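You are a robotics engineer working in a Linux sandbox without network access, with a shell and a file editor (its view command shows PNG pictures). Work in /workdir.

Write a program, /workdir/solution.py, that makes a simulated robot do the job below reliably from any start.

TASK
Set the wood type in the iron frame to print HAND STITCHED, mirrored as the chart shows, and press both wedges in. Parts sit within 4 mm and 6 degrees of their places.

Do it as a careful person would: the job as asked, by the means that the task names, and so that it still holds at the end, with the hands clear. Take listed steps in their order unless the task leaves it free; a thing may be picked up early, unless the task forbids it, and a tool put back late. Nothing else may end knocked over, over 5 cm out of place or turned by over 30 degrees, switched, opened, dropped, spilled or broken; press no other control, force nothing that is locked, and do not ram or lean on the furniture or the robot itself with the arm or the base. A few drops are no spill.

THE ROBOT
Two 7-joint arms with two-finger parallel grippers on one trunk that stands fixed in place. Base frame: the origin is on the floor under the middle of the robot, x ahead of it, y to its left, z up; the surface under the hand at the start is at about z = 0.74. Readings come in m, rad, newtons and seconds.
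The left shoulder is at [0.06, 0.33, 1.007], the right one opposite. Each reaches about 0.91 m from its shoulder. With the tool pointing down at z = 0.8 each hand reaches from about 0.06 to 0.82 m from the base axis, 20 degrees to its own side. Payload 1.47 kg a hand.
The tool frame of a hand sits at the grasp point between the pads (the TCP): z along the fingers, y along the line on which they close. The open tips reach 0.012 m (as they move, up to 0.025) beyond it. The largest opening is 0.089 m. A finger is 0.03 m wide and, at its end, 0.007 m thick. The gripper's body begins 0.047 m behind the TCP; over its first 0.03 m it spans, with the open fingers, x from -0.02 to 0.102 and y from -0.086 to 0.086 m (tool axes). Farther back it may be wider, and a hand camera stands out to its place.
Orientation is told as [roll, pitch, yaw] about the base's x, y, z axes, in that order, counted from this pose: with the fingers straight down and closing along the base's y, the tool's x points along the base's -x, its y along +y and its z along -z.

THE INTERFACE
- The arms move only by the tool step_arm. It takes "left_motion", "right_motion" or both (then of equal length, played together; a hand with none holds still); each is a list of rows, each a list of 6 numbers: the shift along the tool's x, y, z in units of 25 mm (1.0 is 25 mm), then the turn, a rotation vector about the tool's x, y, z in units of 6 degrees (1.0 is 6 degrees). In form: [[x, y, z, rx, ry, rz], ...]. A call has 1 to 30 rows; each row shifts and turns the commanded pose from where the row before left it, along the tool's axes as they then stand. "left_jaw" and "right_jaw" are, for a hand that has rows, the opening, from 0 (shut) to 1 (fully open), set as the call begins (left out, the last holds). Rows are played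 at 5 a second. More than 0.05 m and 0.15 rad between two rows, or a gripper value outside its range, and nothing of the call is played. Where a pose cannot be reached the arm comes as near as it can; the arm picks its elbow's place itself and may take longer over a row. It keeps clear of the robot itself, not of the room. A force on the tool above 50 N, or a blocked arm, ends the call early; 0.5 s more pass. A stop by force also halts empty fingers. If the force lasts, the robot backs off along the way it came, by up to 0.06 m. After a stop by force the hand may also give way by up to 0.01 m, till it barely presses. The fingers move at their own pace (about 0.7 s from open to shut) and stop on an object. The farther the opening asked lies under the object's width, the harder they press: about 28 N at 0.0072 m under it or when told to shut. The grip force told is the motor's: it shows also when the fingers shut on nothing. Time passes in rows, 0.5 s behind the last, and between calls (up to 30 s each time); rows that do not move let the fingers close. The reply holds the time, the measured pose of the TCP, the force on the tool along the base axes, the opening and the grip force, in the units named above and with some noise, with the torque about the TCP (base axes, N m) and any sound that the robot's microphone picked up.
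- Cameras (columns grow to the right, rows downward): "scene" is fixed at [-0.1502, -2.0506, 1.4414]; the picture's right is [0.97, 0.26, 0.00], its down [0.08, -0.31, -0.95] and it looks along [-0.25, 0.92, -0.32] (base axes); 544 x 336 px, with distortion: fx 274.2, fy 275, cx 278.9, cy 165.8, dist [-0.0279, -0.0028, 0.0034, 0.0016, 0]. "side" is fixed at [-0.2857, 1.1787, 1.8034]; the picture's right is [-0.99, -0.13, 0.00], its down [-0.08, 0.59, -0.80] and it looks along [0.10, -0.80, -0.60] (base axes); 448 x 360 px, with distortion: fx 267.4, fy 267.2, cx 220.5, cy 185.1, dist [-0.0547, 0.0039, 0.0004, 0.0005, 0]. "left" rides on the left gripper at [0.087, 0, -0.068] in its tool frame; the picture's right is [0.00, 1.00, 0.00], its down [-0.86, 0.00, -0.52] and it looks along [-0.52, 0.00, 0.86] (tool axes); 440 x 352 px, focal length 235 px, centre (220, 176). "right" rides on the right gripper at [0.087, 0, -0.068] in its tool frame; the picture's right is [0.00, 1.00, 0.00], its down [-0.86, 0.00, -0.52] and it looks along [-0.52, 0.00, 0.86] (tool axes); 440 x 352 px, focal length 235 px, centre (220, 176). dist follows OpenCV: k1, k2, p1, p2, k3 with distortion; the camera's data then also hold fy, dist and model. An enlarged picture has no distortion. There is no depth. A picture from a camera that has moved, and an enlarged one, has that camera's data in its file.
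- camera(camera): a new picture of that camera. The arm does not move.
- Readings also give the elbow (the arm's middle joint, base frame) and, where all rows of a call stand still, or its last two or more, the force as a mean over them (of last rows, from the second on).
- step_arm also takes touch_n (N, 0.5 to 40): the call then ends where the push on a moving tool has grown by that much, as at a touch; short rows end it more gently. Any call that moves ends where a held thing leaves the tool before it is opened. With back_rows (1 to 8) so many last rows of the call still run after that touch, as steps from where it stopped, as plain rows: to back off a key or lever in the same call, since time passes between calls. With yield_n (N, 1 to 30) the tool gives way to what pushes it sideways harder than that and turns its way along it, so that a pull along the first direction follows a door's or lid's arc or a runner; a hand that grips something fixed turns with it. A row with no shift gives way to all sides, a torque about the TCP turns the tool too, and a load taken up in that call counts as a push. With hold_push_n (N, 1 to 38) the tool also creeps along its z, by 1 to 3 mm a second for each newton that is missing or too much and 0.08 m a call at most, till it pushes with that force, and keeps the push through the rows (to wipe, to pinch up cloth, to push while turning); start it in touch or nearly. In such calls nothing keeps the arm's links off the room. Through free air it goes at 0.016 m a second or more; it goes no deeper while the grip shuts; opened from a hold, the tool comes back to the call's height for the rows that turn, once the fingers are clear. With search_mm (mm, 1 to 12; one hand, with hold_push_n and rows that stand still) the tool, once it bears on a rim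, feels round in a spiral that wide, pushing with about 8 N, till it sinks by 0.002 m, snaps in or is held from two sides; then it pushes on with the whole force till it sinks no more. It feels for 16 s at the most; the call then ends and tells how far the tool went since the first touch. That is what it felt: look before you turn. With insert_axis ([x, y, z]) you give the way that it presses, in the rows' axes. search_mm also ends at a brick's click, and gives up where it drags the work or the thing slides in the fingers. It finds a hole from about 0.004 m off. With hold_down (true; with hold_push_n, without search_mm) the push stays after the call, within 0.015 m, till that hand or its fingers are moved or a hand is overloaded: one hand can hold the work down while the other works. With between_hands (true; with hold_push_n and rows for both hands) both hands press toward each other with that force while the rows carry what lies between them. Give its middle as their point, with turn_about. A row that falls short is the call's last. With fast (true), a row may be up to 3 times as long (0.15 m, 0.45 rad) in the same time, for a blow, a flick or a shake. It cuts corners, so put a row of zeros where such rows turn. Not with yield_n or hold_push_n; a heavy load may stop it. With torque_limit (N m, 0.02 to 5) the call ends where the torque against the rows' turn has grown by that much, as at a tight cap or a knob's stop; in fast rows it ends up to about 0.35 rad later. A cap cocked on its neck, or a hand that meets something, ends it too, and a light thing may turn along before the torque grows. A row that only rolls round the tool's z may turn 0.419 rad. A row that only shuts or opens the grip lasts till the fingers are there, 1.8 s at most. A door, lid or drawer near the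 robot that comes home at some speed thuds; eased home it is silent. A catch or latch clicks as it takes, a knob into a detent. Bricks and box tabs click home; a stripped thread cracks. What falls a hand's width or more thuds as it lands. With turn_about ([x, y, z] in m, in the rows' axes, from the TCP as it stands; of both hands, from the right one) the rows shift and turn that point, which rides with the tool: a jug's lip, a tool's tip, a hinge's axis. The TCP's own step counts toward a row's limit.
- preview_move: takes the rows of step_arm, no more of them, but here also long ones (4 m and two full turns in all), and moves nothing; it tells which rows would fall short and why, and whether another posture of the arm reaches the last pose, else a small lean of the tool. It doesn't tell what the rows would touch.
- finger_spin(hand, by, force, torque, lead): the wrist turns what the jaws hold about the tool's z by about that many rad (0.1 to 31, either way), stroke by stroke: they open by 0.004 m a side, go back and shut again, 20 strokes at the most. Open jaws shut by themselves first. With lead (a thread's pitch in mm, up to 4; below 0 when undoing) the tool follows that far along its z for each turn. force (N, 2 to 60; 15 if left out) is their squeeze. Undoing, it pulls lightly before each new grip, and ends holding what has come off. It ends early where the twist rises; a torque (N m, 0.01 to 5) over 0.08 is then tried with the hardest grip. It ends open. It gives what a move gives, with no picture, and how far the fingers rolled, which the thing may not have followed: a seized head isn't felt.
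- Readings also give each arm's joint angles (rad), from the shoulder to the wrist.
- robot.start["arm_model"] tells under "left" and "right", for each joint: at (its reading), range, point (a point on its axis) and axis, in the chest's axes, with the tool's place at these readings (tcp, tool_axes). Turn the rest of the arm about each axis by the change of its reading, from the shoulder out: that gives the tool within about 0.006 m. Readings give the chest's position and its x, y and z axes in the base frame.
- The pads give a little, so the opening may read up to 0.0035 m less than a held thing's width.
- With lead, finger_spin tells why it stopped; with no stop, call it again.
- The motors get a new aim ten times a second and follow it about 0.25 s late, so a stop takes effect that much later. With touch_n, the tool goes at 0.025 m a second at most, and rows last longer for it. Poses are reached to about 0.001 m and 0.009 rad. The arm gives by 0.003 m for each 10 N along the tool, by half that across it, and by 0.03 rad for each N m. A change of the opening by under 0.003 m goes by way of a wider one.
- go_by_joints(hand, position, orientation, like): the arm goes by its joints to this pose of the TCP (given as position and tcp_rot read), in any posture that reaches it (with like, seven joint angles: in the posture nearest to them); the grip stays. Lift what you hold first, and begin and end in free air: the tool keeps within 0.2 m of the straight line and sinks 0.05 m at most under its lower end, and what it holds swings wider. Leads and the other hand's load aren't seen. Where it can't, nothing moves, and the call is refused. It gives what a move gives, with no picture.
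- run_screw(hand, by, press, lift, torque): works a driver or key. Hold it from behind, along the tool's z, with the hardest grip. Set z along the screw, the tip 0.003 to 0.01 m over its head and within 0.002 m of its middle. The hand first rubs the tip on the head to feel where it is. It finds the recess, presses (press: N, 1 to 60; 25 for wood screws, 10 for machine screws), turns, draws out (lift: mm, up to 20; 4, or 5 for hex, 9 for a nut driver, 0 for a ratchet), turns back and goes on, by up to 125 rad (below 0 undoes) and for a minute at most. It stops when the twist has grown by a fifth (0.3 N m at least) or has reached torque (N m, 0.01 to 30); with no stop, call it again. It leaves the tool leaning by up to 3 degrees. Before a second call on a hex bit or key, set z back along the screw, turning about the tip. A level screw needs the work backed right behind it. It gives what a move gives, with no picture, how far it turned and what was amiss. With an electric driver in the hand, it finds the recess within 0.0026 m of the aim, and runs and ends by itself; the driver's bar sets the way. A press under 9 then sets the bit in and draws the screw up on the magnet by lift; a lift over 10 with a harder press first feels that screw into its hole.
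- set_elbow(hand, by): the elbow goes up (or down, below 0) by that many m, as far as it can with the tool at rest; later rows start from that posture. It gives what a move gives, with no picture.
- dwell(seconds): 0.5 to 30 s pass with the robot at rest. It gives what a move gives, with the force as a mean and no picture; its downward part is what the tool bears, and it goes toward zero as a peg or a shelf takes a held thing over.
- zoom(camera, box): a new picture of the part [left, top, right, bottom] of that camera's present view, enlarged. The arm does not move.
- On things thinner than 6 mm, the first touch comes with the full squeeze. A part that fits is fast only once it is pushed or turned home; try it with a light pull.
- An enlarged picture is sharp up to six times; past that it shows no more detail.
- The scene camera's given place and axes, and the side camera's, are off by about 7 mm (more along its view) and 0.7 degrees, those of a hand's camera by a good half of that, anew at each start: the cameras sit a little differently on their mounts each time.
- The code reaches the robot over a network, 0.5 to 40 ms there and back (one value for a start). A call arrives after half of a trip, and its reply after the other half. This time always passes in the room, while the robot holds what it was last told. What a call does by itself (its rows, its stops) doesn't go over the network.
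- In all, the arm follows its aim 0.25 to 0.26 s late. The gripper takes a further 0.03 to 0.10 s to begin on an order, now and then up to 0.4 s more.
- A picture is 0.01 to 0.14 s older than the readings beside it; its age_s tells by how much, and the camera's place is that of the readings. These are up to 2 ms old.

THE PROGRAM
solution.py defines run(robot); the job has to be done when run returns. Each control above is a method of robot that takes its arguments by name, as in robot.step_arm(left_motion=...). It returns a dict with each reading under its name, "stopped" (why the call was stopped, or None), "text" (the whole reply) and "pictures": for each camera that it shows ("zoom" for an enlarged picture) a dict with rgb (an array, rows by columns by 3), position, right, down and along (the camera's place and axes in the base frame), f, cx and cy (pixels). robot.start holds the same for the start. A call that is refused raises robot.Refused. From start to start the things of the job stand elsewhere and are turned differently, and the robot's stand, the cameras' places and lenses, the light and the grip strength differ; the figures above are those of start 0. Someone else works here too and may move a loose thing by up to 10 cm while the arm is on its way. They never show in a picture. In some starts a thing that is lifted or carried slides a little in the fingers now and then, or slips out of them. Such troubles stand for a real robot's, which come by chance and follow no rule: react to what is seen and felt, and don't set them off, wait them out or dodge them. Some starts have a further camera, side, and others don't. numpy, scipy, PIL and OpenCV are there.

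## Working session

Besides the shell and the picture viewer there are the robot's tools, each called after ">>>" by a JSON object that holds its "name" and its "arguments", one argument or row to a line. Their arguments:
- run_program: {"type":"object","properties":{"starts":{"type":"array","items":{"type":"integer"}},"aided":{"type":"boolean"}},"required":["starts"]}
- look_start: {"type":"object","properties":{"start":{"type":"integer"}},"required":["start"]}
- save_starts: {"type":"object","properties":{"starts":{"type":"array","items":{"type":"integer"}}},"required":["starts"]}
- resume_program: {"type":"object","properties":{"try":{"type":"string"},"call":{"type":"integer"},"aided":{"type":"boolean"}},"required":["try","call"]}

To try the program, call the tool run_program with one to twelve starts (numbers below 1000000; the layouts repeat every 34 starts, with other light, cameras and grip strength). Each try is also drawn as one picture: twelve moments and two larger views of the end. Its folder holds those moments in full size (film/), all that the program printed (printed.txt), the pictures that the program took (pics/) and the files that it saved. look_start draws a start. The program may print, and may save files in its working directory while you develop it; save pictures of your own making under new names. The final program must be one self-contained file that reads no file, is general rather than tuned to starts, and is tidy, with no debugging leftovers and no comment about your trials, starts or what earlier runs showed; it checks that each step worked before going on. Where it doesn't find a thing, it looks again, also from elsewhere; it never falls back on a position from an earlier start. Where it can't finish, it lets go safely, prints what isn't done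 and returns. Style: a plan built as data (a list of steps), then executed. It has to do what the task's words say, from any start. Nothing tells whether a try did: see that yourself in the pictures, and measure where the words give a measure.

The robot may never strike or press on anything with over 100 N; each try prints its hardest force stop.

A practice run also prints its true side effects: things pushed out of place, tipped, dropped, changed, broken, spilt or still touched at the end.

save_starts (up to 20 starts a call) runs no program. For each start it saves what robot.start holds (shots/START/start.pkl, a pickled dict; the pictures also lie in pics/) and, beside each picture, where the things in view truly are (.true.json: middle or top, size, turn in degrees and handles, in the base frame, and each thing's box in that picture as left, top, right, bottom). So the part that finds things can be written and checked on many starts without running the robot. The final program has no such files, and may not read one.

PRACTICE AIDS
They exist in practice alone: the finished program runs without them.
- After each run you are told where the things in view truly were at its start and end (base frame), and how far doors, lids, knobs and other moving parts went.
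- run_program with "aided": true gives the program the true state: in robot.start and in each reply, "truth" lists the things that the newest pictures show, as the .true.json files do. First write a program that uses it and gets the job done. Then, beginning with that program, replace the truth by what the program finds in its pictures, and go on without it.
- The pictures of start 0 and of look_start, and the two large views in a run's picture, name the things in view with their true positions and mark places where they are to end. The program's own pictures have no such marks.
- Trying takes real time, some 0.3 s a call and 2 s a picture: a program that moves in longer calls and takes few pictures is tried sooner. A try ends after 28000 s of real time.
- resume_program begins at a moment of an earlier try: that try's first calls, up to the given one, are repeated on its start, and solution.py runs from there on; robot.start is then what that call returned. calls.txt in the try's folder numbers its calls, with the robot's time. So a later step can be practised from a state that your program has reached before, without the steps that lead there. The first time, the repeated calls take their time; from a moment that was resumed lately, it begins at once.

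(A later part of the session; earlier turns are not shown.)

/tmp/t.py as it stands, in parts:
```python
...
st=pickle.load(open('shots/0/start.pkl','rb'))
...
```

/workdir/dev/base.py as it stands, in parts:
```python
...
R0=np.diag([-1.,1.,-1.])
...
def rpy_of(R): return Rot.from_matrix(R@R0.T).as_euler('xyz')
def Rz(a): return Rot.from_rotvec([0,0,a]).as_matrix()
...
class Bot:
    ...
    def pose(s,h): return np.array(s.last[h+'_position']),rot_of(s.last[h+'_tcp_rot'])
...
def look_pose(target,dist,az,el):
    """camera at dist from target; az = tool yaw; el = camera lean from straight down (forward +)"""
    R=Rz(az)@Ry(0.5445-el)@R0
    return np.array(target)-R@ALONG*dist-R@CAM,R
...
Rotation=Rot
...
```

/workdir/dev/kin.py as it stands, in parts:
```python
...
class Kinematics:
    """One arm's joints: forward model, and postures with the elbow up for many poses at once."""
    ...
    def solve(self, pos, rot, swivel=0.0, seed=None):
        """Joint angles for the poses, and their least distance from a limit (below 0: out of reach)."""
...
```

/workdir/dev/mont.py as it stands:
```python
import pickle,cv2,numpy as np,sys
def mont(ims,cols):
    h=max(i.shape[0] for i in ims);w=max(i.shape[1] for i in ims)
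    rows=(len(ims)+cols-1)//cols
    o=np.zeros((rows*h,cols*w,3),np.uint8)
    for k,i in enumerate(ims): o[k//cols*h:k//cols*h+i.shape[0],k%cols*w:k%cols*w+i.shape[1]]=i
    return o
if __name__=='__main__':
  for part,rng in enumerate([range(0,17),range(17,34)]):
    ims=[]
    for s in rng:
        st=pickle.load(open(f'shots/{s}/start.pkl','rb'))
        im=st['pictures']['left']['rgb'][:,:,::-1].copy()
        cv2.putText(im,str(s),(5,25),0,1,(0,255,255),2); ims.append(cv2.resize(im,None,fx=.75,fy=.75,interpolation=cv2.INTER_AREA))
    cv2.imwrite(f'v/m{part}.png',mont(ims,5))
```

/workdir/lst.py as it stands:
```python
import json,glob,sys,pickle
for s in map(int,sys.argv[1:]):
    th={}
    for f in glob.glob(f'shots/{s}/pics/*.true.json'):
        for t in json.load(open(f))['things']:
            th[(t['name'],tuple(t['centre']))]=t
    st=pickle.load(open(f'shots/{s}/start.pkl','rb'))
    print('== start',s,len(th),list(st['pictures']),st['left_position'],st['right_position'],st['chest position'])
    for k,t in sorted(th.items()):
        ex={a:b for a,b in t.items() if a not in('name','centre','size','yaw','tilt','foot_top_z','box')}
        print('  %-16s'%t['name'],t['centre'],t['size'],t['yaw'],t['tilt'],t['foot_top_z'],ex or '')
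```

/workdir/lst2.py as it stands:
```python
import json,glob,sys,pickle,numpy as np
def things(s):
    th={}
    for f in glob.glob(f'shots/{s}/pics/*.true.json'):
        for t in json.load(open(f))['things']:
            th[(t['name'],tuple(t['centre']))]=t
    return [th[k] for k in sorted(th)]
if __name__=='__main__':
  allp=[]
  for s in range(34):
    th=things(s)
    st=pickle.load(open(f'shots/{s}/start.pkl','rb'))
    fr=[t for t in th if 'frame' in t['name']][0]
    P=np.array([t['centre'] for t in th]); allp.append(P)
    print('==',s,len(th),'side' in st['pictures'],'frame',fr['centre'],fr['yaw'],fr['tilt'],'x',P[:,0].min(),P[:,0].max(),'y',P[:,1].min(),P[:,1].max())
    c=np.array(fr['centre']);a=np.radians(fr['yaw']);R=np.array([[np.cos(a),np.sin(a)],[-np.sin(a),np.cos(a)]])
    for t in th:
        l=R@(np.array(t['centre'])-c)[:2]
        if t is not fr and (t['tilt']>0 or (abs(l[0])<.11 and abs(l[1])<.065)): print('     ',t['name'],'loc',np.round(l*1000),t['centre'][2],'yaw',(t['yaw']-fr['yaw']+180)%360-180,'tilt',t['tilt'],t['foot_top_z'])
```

```bash
cd /workdir; cat runs/*_start26/printed.txt; ls -la --time-style=full-iso runs/*_start{26,60,94}/{p000.pkl,printed.txt}
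```

```text
go right real 3.3 sim 3.0 err [ 0.   0.3 -0.3] [-0.1775  2.229   2.999 ] [-0.0085  0.0019  0.009  -0.0011  0.0051  0.0006 -0.0069] None
go left real 4.7 sim 4.5 err [ 0.3351  0.6488 -0.4719] [-1.499  -3.1628 -2.    ] [ 0.023   0.0023 -0.0277  0.0003 -0.0054 -0.0089  0.0015] None
   still real 1.4 sim 0.7 [ 0.  -0.3  0. ] [0. 0. 0.]
   still real 0.8 sim 0.7 [0.  0.  0.1] [0. 0. 0.]
   zoom 0.54
go left real 2.1 sim 1.9 err [-0.254  -0.2727 -0.1005] [1.9191 4.0702 2.    ] [-0.0037  0.0016  0.005  -0.0042 -0.0027  0.0047  0.005 ] None
   still real 0.8 sim 0.8 [ 0.   0.3 -0.3] [ 0. -0.  2.]
   zoom 0.62
go left real 3.3 sim 3.0 err [ 0.3521 -0.369  -0.1014] [ 1.6807 -3.2818 -0.7134] [-0.0309 -0.001   0.0343  0.0026 -0.0149 -0.0101  0.0084] None
   still real 1.6 sim 0.7 [ 0.  -0.1 -0.1] [0. 0. 0.]
   zoom 0.50
go left real 1.9 sim 1.7 err [ 0.804   0.4998 -0.3624] [ 3.3743 -0.9295  4.    ] [-0.0124  0.004   0.0122 -0.0034 -0.0089  0.0026  0.0081] None
   still real 0.7 sim 0.7 [-0.4 -0.2 -0.2] [-1.9287  0.5292 -2.    ]
   zoom 0.61
go left real 2.1 sim 2.2 err [0.1245 0.2105 0.0129] [ 0.2973 -1.4702 -1.    ] [-0.0229 -0.0007  0.024   0.0006 -0.012  -0.0015  0.0075] None
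   still real 1.3 sim 0.8 [ 0.  -0.4 -0.1] [-0.  0.  2.]
   zoom 0.54
go left real 5.8 sim 5.7 err [-0.3013  0.0406 -0.4871] [ 1.5295  0.9542 -2.0047] [ 0.0133  0.0029 -0.014  -0.0018  0.0058  0.0018 -0.0053] None
   still real 1.4 sim 0.7 [ 0.  -0.1  0.1] [ 1.0317  0.9673 -2.0035]
   zoom 0.52
go left real 1.2 sim 1.4 err [ 0.1655  0.3198 -0.3014] [-1.4664 -1.1665  0.1404] [ 0.0247 -0.0008 -0.0293  0.0043  0.0127 -0.009  -0.0068] None
   still real 0.7 sim 0.7 [-0.1 -0.3  0.3] [-0.53   -0.7312  1.5704]
   zoom 0.56
go left real 4.4 sim 4.1 err [-0.4  0.2  0.3] [2.0586 3.4296 2.    ] [-0.0036 -0.0008  0.005  -0.0003  0.0001  0.0025  0.002 ] None
go right real 3.6 sim 2.9 err [-0.0649 -0.2488 -0.4719] [-1.6803 -2.4507 -3.5559] [ 0.0154  0.0009 -0.0164 -0.0015 -0.0097  0.001   0.0145] None
   still real 0.8 sim 0.7 [-0.3 -0.1  0.2] [0. 0. 0.]
   zoom 0.52
go right real 2.4 sim 1.9 err [-0.654  -0.4273 -0.9005] [-1.0651  2.2618 -3.    ] [-0.0104  0.0014  0.014   0.0009 -0.0083  0.0009  0.0072] None
   still real 1.4 sim 0.7 [0.4 0.1 0.7] [ 0.8493 -1.8107  0.    ]
   zoom 0.53
go right real 3.1 sim 3.0 err [ 0.0521 -0.331  -0.4014] [-2.1679  2.2116 -0.712 ] [-0.0334  0.002   0.0392 -0.0021 -0.0239 -0.0058  0.0158] None
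   still real 0.7 sim 0.7 [ 0.   0.1 -0.1] [-0. -0. -2.]
   zoom 0.52
go right real 2.0 sim 1.8 err [ 0.404  -0.0998 -0.2624] [-0.9169 -2.3049  0.3112] [-0.0141  0.001   0.0192 -0.0007 -0.0163  0.0011  0.009 ] None
   still real 1.4 sim 0.7 [-0.3  0.1  0.3] [0. 0. 0.]
   zoom 0.67
go right real 2.2 sim 2.2 err [-0.2755 -0.0105 -0.1871] [ 0.0998  0.4899 -2.    ] [-0.0322 -0.0012  0.04    0.0019 -0.0247 -0.0019  0.0175] None
   still real 0.7 sim 0.7 [0.1 0.2 0. ] [ 0.  0. -2.]
   zoom 0.61
go right real 5.8 sim 5.7 err [ 0.1987 -0.1406 -0.2871] [-0.4998 -0.0143 -1.    ] [ 0.0187  0.0004 -0.024  -0.0002  0.0157 -0.0026 -0.0078] None
   still real 1.5 sim 0.7 [-0.1  0.1 -0.2] [0. 0. 0.]
   zoom 0.50
go right real 1.4 sim 1.5 err [-0.4345  0.2802 -0.6014] [ 0.6574 -1.7543 -0.1395] [ 0.0171  0.0001 -0.0223  0.0026  0.0121 -0.0062 -0.0044] None
   still real 0.7 sim 0.7 [ 0.2 -0.2  0. ] [ 0.  0. -2.]
   zoom 0.54
cam 0.6043524742126465 taken
prev 0.1338026523590088 {'stopped': None, 'text': 'every row is in reach', 'every row is in reach': '', 'pictures': {}}
prev 0.7985823154449463 {'stopped': None, 'text': 'right hand would fall short: row 1 (row 1: the arm is stretched; short by 0.256 m and 0.0 rad; no clear posture reaches the last pose from here)', 'right hand would fall short': 'row 1 (row 1: the arm is stretched; short by 0.256 m and 0.0 rad; no clear posture reaches the last pose from here)', 'pictures': {}}
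1.14113450050354 1.2999999999999972 [ -0.9  -0.5 102.4]
   still real 0.8 sim 0.7 [ 0.1 -0.2  0.2] [-1.6193 -1.1738 -2.    ]
   still real 0.8 sim 0.7 [ 0.   0.  -0.1] [0. 0. 0.]
cpu 0.04344654083251953
2
-rw-r--r-- 1 agent agent 465341 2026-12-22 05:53:36.762462035 +0000 runs/007_start26/p000.pkl
-rw-r--r-- 1 agent agent   4061 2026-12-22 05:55:02.236653451 +0000 runs/007_start26/printed.txt
-rw-r--r-- 1 agent agent 465341 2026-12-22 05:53:38.185994763 +0000 runs/007_start60/p000.pkl
-rw-r--r-- 1 agent agent   4098 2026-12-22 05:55:04.344653540 +0000 runs/007_start60/printed.txt
-rw-r--r-- 1 agent agent 465341 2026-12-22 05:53:38.681096437 +0000 runs/007_start94/p000.pkl
-rw-r--r-- 1 agent agent   4009 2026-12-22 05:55:03.444653502 +0000 runs/007_start94/printed.txt
```

```bash
cd /workdir; cat > dev/cal0.py <<'E'
import sys,glob,pickle,numpy as np,cv2
from scipy.spatial.transform import Rotation
from scipy.optimize import least_squares
np.set_printoptions(precision=3,suppress=True,linewidth=170)
def cam(pic,corr):
    R=np.array([pic['right'],pic['down'],pic['along']]).T
    return pic['position']+R@corr[:3], R@Rotation.from_rotvec(corr[3:6]).as_matrix(), pic['f']*(1+(corr[6] if len(corr)>6 else 0))
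def proj(pic,corr,P):
    c,R,f=cam(pic,corr); d=(P-c)@R
    return d[...,:2]/d[...,2:]*f+[pic['cx']-.5,pic['cy']-.5]
def samp(im,uv):
    uv=uv.astype(np.float32); sh=uv.shape[:-1]
    return cv2.remap(im,uv.reshape(-1,sh[-1],2),None,cv2.INTER_LINEAR,borderMode=cv2.BORDER_REPLICATE).reshape(*sh,-1)
def ortho(pic,corr,fr,z,s=0.2e-3,box=(-.11,.11,-.065,.065)):
    xs=np.arange(box[0],box[1],s); ys=np.arange(box[3],box[2],-s); X,Y=np.meshgrid(xs,ys)
    c,sn=np.cos(fr[2]),np.sin(fr[2])
    P=np.stack([fr[0]+c*X-sn*Y,fr[1]+sn*X+c*Y,X*0+z],-1)
    return cv2.remap(pic['rgb'],proj(pic,corr,P).astype(np.float32),None,cv2.INTER_CUBIC)
def rect(x0,x1,y0,y1,n=(40,20)):
    P=[];T=[]
    for a,b,k in [((x0,y0),(x1,y0),n[0]),((x1,y0),(x1,y1),n[1]),((x1,y1),(x0,y1),n[0]),((x0,y1),(x0,y0),n[1])]:
        a=np.array(a);b=np.array(b);t=np.linspace(.06,.94,k)[:,None]
        P.append(a+(b-a)*t);T.append(np.tile((b-a)/np.linalg.norm(b-a),(k,1)))
    return np.concatenate(P),np.concatenate(T)
def model(g):
    rs=[rect(-g[0],g[0],-g[1],g[1]),rect(g[2],g[3],g[4],g[5],(20,6))]
    return np.concatenate([r[0] for r in rs]),np.concatenate([r[1] for r in rs])
def world(fr,P,pt=True):
    c,s=np.cos(fr[2]),np.sin(fr[2])
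    W=np.stack([c*P[:,0]-s*P[:,1],s*P[:,0]+c*P[:,1],P[:,0]*0],1)
    return W+[fr[0],fr[1],fr[3]] if pt else W
def calib(run):
    pics=[pickle.load(open(f,'rb')) for f in sorted(glob.glob(run+'/p???.pkl'))]
    for p in pics: p['im']=cv2.GaussianBlur(p['rgb'].astype(np.float32),(0,0),.7)
    x=np.r_[0.533,0.049,np.radians(140),0.757,np.zeros(14),0.1,.055,-.03,.03,-.051,-.039]
    un=lambda x:(x[:4],{'left':x[4:11],'right':x[11:18]},x[18:])
    for it,rad in enumerate([7,5,3,2,1.2,1.2]):
        fr,C,g=un(x); P,T=model(g); W=world(fr,P); TW=world(fr,T,False); obs=[]
        for p in pics:
            c=C[p['hand']]; uv=proj(p,c,W); t=proj(p,c,W+TW*1e-3)-uv; t/=np.linalg.norm(t,axis=1)[:,None]; n=t[:,::-1]*[1,-1]
            out=np.stack([TW[:,1],-TW[:,0]],1); facing=((cam(p,c)[0]-W)[:,:2]*out).sum(1)
            r=rad*1e-3*p['f']/.2; o=np.linspace(-r,r,41)
            pr=samp(p['im'],uv[:,None]+n[:,None]*o[:,None]); gr=np.linalg.norm(pr[:,2:]-pr[:,:-2],axis=2)
            k=gr[:,1:-1].argmax(1)+1; i=np.arange(len(k)); a,b,c_=gr[i,k-1],gr[i,k],gr[i,k+1]
            off=o[k+1]+(a-c_)/(2*(a-2*b+c_)-1e-6)*(o[1]-o[0])
            lab=np.arange(len(W))>=120
            ok=(uv>8).all(1)&(uv<[432,344]).all(1)&np.where(lab,it>=2,facing<0)&(k>1)&(k<37)
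            obs.append((ok,uv[ok]+n[ok]*off[ok,None],n[ok]))
        def res(x):
            fr,C,g=un(x); W=world(fr,model(g)[0])
            return np.concatenate([((proj(p,C[p['hand']],W[ok])-q)*n).sum(1) for p,(ok,q,n) in zip(pics,obs)]+[(x[18:]-x0[18:])*(1e5 if it<2 else 10),x[[10,17]]*(1e4 if it<3 else 1)])
        x0=x.copy(); s=least_squares(res,x,loss='cauchy',f_scale=max(.5,rad/2),x_scale=1e-3); x=s.x
    fr,C,g=un(x); print(run,'med',np.median(abs(s.fun)),fr[:2]*1e3,np.degrees(fr[2]),fr[3]*1e3,'\n',C['left']*1e3,C['right']*1e3,g*1e3)
    return pics,fr,C
if __name__=='__main__':
  for r in sorted(glob.glob('runs/007*')):
    pics,fr,C=calib(r); pickle.dump((fr,C),open(r+'/cal.pkl','wb'))
E
python3 dev/cal0.py; cat > /tmp/o.py <<'E'
import sys; sys.path.insert(0,'dev')
from cal0 import *
from mont import mont
r='runs/007_start26'; fr,C=pickle.load(open(r+'/cal.pkl','rb'))
ims=[]
for i in (1,2,4,5,10,11):
    p=pickle.load(open(f'{r}/p{i:03d}.pkl','rb')); o=ortho(p,C[p['hand']],fr,fr[3],.15e-3,(.0,.11,-.06,.06) if i%3==1 else (-.11,0,-.06,.06))
    ims.append(np.clip(o[:,:,::-1]*1.6,0,255).astype(np.uint8))
cv2.imwrite('v/a.png',mont([ims[1],ims[0],ims[3],ims[2]],2))
E
python3 /tmp/o.py
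```

```text
runs/007_start26 med 0.36411770831475443 [532.949  48.843] 140.43834185133215 756.6290442616731 
 [  0.133  -1.806   2.58  -16.961  10.019  -5.73    2.782] [-3.665 -4.36   1.172 -3.057  1.787  1.075  3.7  ] [ 99.373  54.631 -30.116  29.915 -51.807 -39.751]
runs/007_start60 med 0.4316805255148185 [532.134  48.584] 140.1916727909354 756.403031561118 
 [  -2.408    3.549 -149.118    7.971   -6.05   -12.952    0.157] [  -0.343   -1.715 -158.661   -8.353    5.326   -6.159    2.629] [174.704  95.729 -52.491  52.806 -91.556 -70.3  ]
runs/007_start94 med 0.4728947611123612 [533.06   48.947] 140.02515728562358 756.9338899101037 
 [  6.166  -8.889 -14.328 -25.626   1.792   3.981  22.893] [  0.129  -1.248 -15.62   -2.096  -2.2    -9.501  -6.419] [105.06   57.575 -31.684  31.656 -54.75  -41.947]
```

View /workdir/v/a.png

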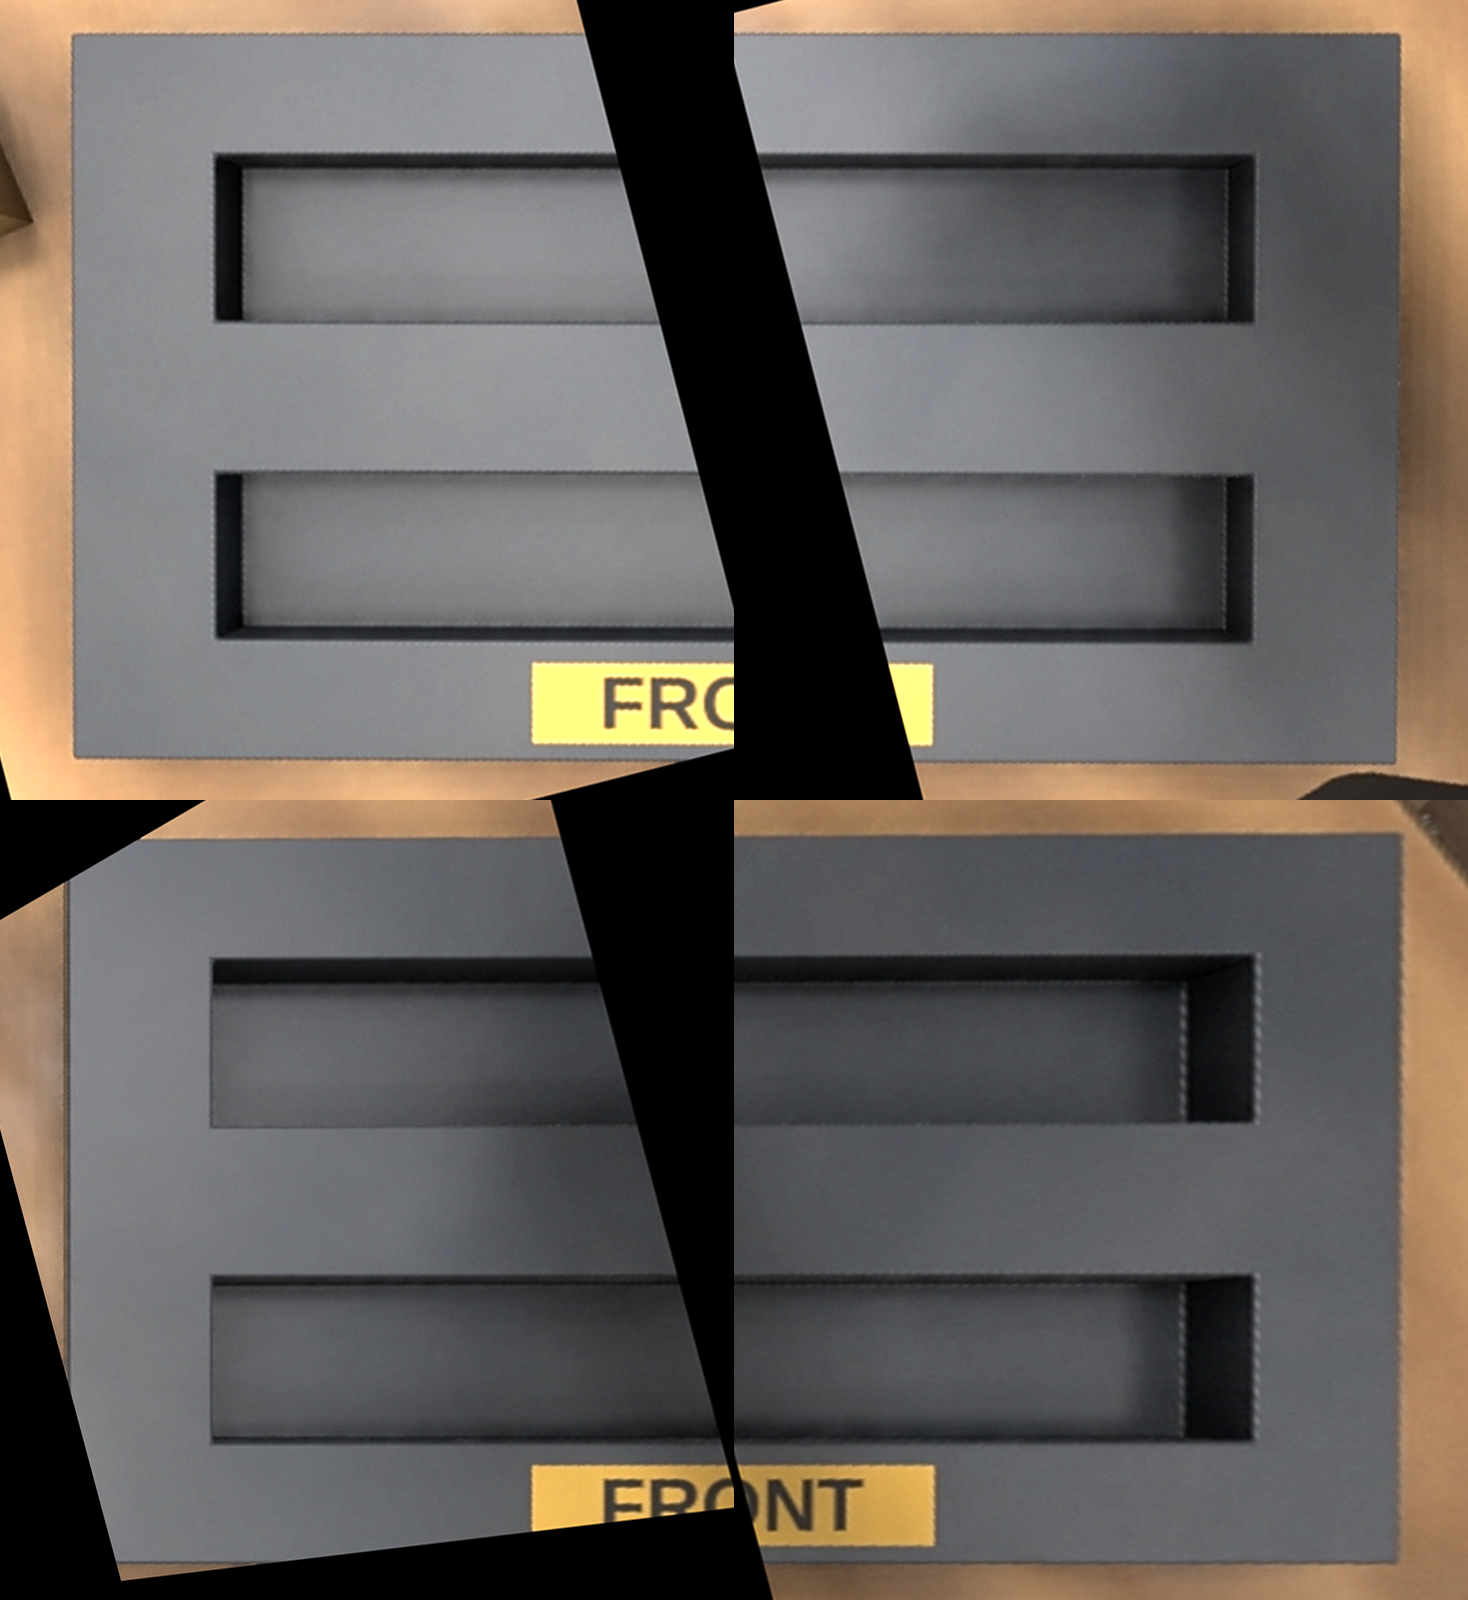

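```bash
cd /workdir; cat > /tmp/p.py <<'E'
import sys; sys.path.insert(0,'dev')
import cal0
from cal0 import *
src=open('dev/cal0.py').read().replace("(1e5 if it<2 else 10)","np.r_[1e6,np.ones(5)*(1e5 if it<2 else 10)]").replace("(1e4 if it<3 else 1)","1e5").replace("if __name__=='__main__':","if 1:")
exec(src)
for r in sorted(glob.glob('runs/007*')):
  fr,C=pickle.load(open(r+'/cal.pkl','rb'))
  for i in (0,6,21,27):
    p=pickle.load(open(f'{r}/p{i:03d}.pkl','rb')); s=.05e-3
    o=ortho(p,C[p['hand']],fr,fr[3],s,(-.105,.105,-.06,.06)).astype(float).mean(2)
    def edges(pr,ax,exp):
        g=np.abs(np.gradient(cv2.GaussianBlur(pr[:,None],(0,0),3)[:,0])); return np.array([ax[np.argmax(g*(abs(ax-e)<.8))] for e in exp])
    ys=60-np.arange(o.shape[0])*.05; xs=-105+np.arange(o.shape[1])*.05
    print(edges(o[:,1700:2500].mean(1),ys,[-55,-36.6,-11.4,11.4,36.6,55]),edges(o[600:850].mean(0),xs,[-100,-78,78,100]),edges(o[1550:1800].mean(0),xs,[-78,78]))
E
python3 /tmp/p.py
```

```text
runs/007_start26 med 0.3582597476996793 [532.937  48.852] 140.398214621065 756.706696951184 
 [  0.068  -2.023   1.795 -17.889  10.339  -5.509  -0.   ] [-3.589 -4.261  0.535 -2.511  1.327  1.623  0.   ] [100.     54.981 -30.318  30.116 -52.131 -40.016]
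runs/007_start60 med 0.35972103120074295 [532.217  48.608] 139.99988527809884 757.0660150676047 
 [-3.91   0.3   -0.206  1.923  3.712 -7.453 -0.   ] [-0.064 -0.292 -5.315 -5.912  4.903 -2.999 -0.   ] [100.     54.931 -30.171  30.168 -53.873 -41.748]
runs/007_start94 med 0.3358918983103687 [533.195  49.015] 140.43567823019478 756.8565879741757 
 [ 2.423 -2.756  0.682 -3.313 14.984  0.256 -0.   ] [ -0.431  -1.46   -6.57   -3.109   0.329 -16.082  -0.   ] [100.     54.927 -30.105  30.302 -52.347 -40.116]
[-54.7  -36.4  -10.6   11.3   37.2   55.65] [-100.15  -78.3    78.45  100.45] [-78.2  78.2]
[-54.4  -37.05 -10.6   11.85  37.05  55.8 ] [-100.1   -78.4    77.85   99.95] [-78.55  78.  ]
[-55.   -36.65 -11.    11.1   36.75  55.  ] [-100.15  -78.25   78.05  100.5 ] [-78.2  78. ]
[-54.45 -36.9  -11.3   10.9   36.55  54.8 ] [-100.   -78.1   78.2  100. ] [-78.05  78.2 ]
[-54.2  -36.4  -12.15  11.05  35.85  54.2 ] [-100.2   -78.1    78.     99.85] [-78.05  77.95]
[-54.2  -35.8  -12.15  10.9   35.85  54.2 ] [-100.15  -78.15   78.05   99.95] [-78.1   78.05]
[-55.2  -36.85 -11.1   11.1   36.8   55.  ] [-100.    -78.15   78.45   99.65] [-78.1  78.5]
[-54.3  -36.65 -11.2   11.4   36.9   55.15] [-100.1   -78.25   78.2    99.95] [-78.25  78.25]
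[-54.9  -36.5  -11.    11.    36.7   55.25] [-100.1   -77.85   78.45  100.15] [-77.75  78.1 ]
[-54.9  -36.6  -11.1   11.2   36.65  55.15] [-100.8  -78.8   77.2   99.4] [-78.8  77.2]
[-55.15 -36.75 -11.1   11.    36.7   54.85] [-99.95 -78.1   78.15  99.45] [-78.05  78.2 ]
[-54.55 -36.95 -11.4   11.    36.55  54.85] [-100.1   -78.15   78.25  100.05] [-78.2   78.25]
```

```bash
cd /workdir; cat > /tmp/c.py <<'E'
import sys; sys.path.insert(0,'dev')
from cal0 import *
a=pickle.load(open('runs/005_start0/a.pkl','rb')); st=pickle.load(open('shots/0/start.pkl','rb'))['pictures']
def ray(p,u,v): d=p['along']+p['right']*(u-p['cx'])/p['f']+p['down']*(v-p['cy'])/p['f']; return p['position'],d/np.linalg.norm(d)
def tri(rs):
    A=sum(np.eye(3)-np.outer(d,d) for _,d in rs); b=sum((np.eye(3)-np.outer(d,d))@o for o,d in rs); return np.linalg.solve(A,b)
def onz(r,z): return r[0]+r[1]*(z-r[0][2])/r[1][2]
print(tri([ray(a,101,148),ray(st['right'],307,220)]),tri([ray(a,349,117),ray(st['left'],283,246)]))
for z in (.74,.76): print(onz(ray(a,101,148),z),onz(ray(a,349,117),z))
cv2.imwrite('v/a.png',np.hstack([cv2.resize(st['scene']['rgb'][120:220,420:544,::-1],None,fx=6,fy=6,interpolation=cv2.INTER_CUBIC),cv2.resize(st['side']['rgb'][140:240,20:144,::-1],None,fx=6,fy=6,interpolation=cv2.INTER_CUBIC)]))
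E
python3 /tmp/c.py
```

```text
[ 0.767 -0.167  0.748] [0.706 0.252 0.743]
[ 0.781 -0.174  0.74 ] [0.705 0.252 0.74 ]
[ 0.757 -0.158  0.76 ] [0.686 0.237 0.76 ]
```

View /workdir/v/a.png

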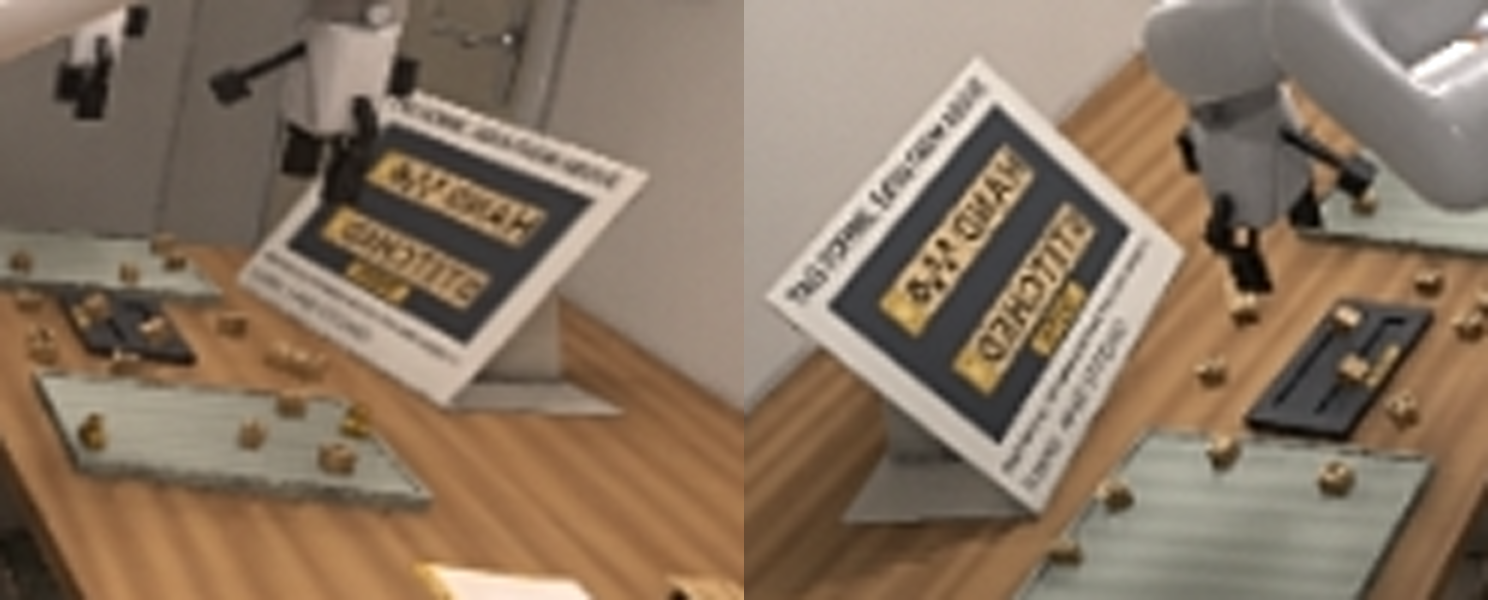

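```bash
cd /workdir
mv lst.py lst2.py dev/; cat > dev/e4.py <<'E'
def run(robot):
    b=Bot(robot); np.set_printoptions(precision=4,suppress=True,linewidth=150)
    K={h:Kinematics(robot.start,h) for h in('left','right')}
    out=[]; truth={}
    def go(h,p,R):
        for sw in (0,-.5,.5):
            q,room=K[h].solve(p[None],R[None],sw)
            if room[0]>0.08: break
        else: print('no ik',h,p,room); return False
        try: b.last=robot.go_by_joints(hand=h,position=list(map(float,p)),orientation=list(map(float,rpy_of(R))),like=list(map(float,q[0])))
        except robot.Refused as e: print('refused',e); return False
        b.last=robot.step_arm(**{h+'_motion':[[0]*6]})
        return True
    def shoot(h,kind,k):
        r=robot.camera(camera=h); pics=[r['pictures'][h]]
        for t in r.get('truth',[]): truth[(t['name'],tuple(t['centre']))]=t
        w,hh=440/k,352/k
        for j in range(k):
            for i in range(k): pics.append(robot.zoom(camera=h,box=[i*w,j*hh,(i+1)*w,(j+1)*hh])['pictures']['zoom'])
        out.append(dict(hand=h,kind=kind,pics=pics,tool=b.pose(h)))
    park=lambda h,sg: go(h,np.array([0.36,sg*0.48,1.02]),Rz(sg*np.pi)@R0)
    park('right',-1)
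    fr=[t for t in robot.start['truth'] if 'frame' in t['name']][0]; F=np.array(fr['centre'])+[0,0,.009]
    for h,sg in(('left',1),('right',-1)):
        for x,y,el in [(.34,.40,0),(.55,.40,0),(.74,.40,.25),(.74,.11,.25),(.55,.11,0),(.34,.11,0)]:
            p,R=look_pose([x,sg*y,1.06],0,np.pi,el)
            if go(h,p,R): shoot(h,'survey',3)
        for az,el,d in [(0.5,.6,.2),(1.7,.3,.2),(3.14,.6,.26),(4.6,.55,.18)]:
            p,R=look_pose(F,d,sg*az,el)
            if go(h,p,R): shoot(h,'frame',2)
        park(h,sg)
    pickle.dump(dict(views=out,truth=list(truth.values())),open('survey.pkl','wb'))
E
cat dev/base.py dev/kin.py dev/e4.py > solution.py; df -h /workdir | tail -1
```

```text
/dev/vda        252G  1.6G   80G   2% /
```

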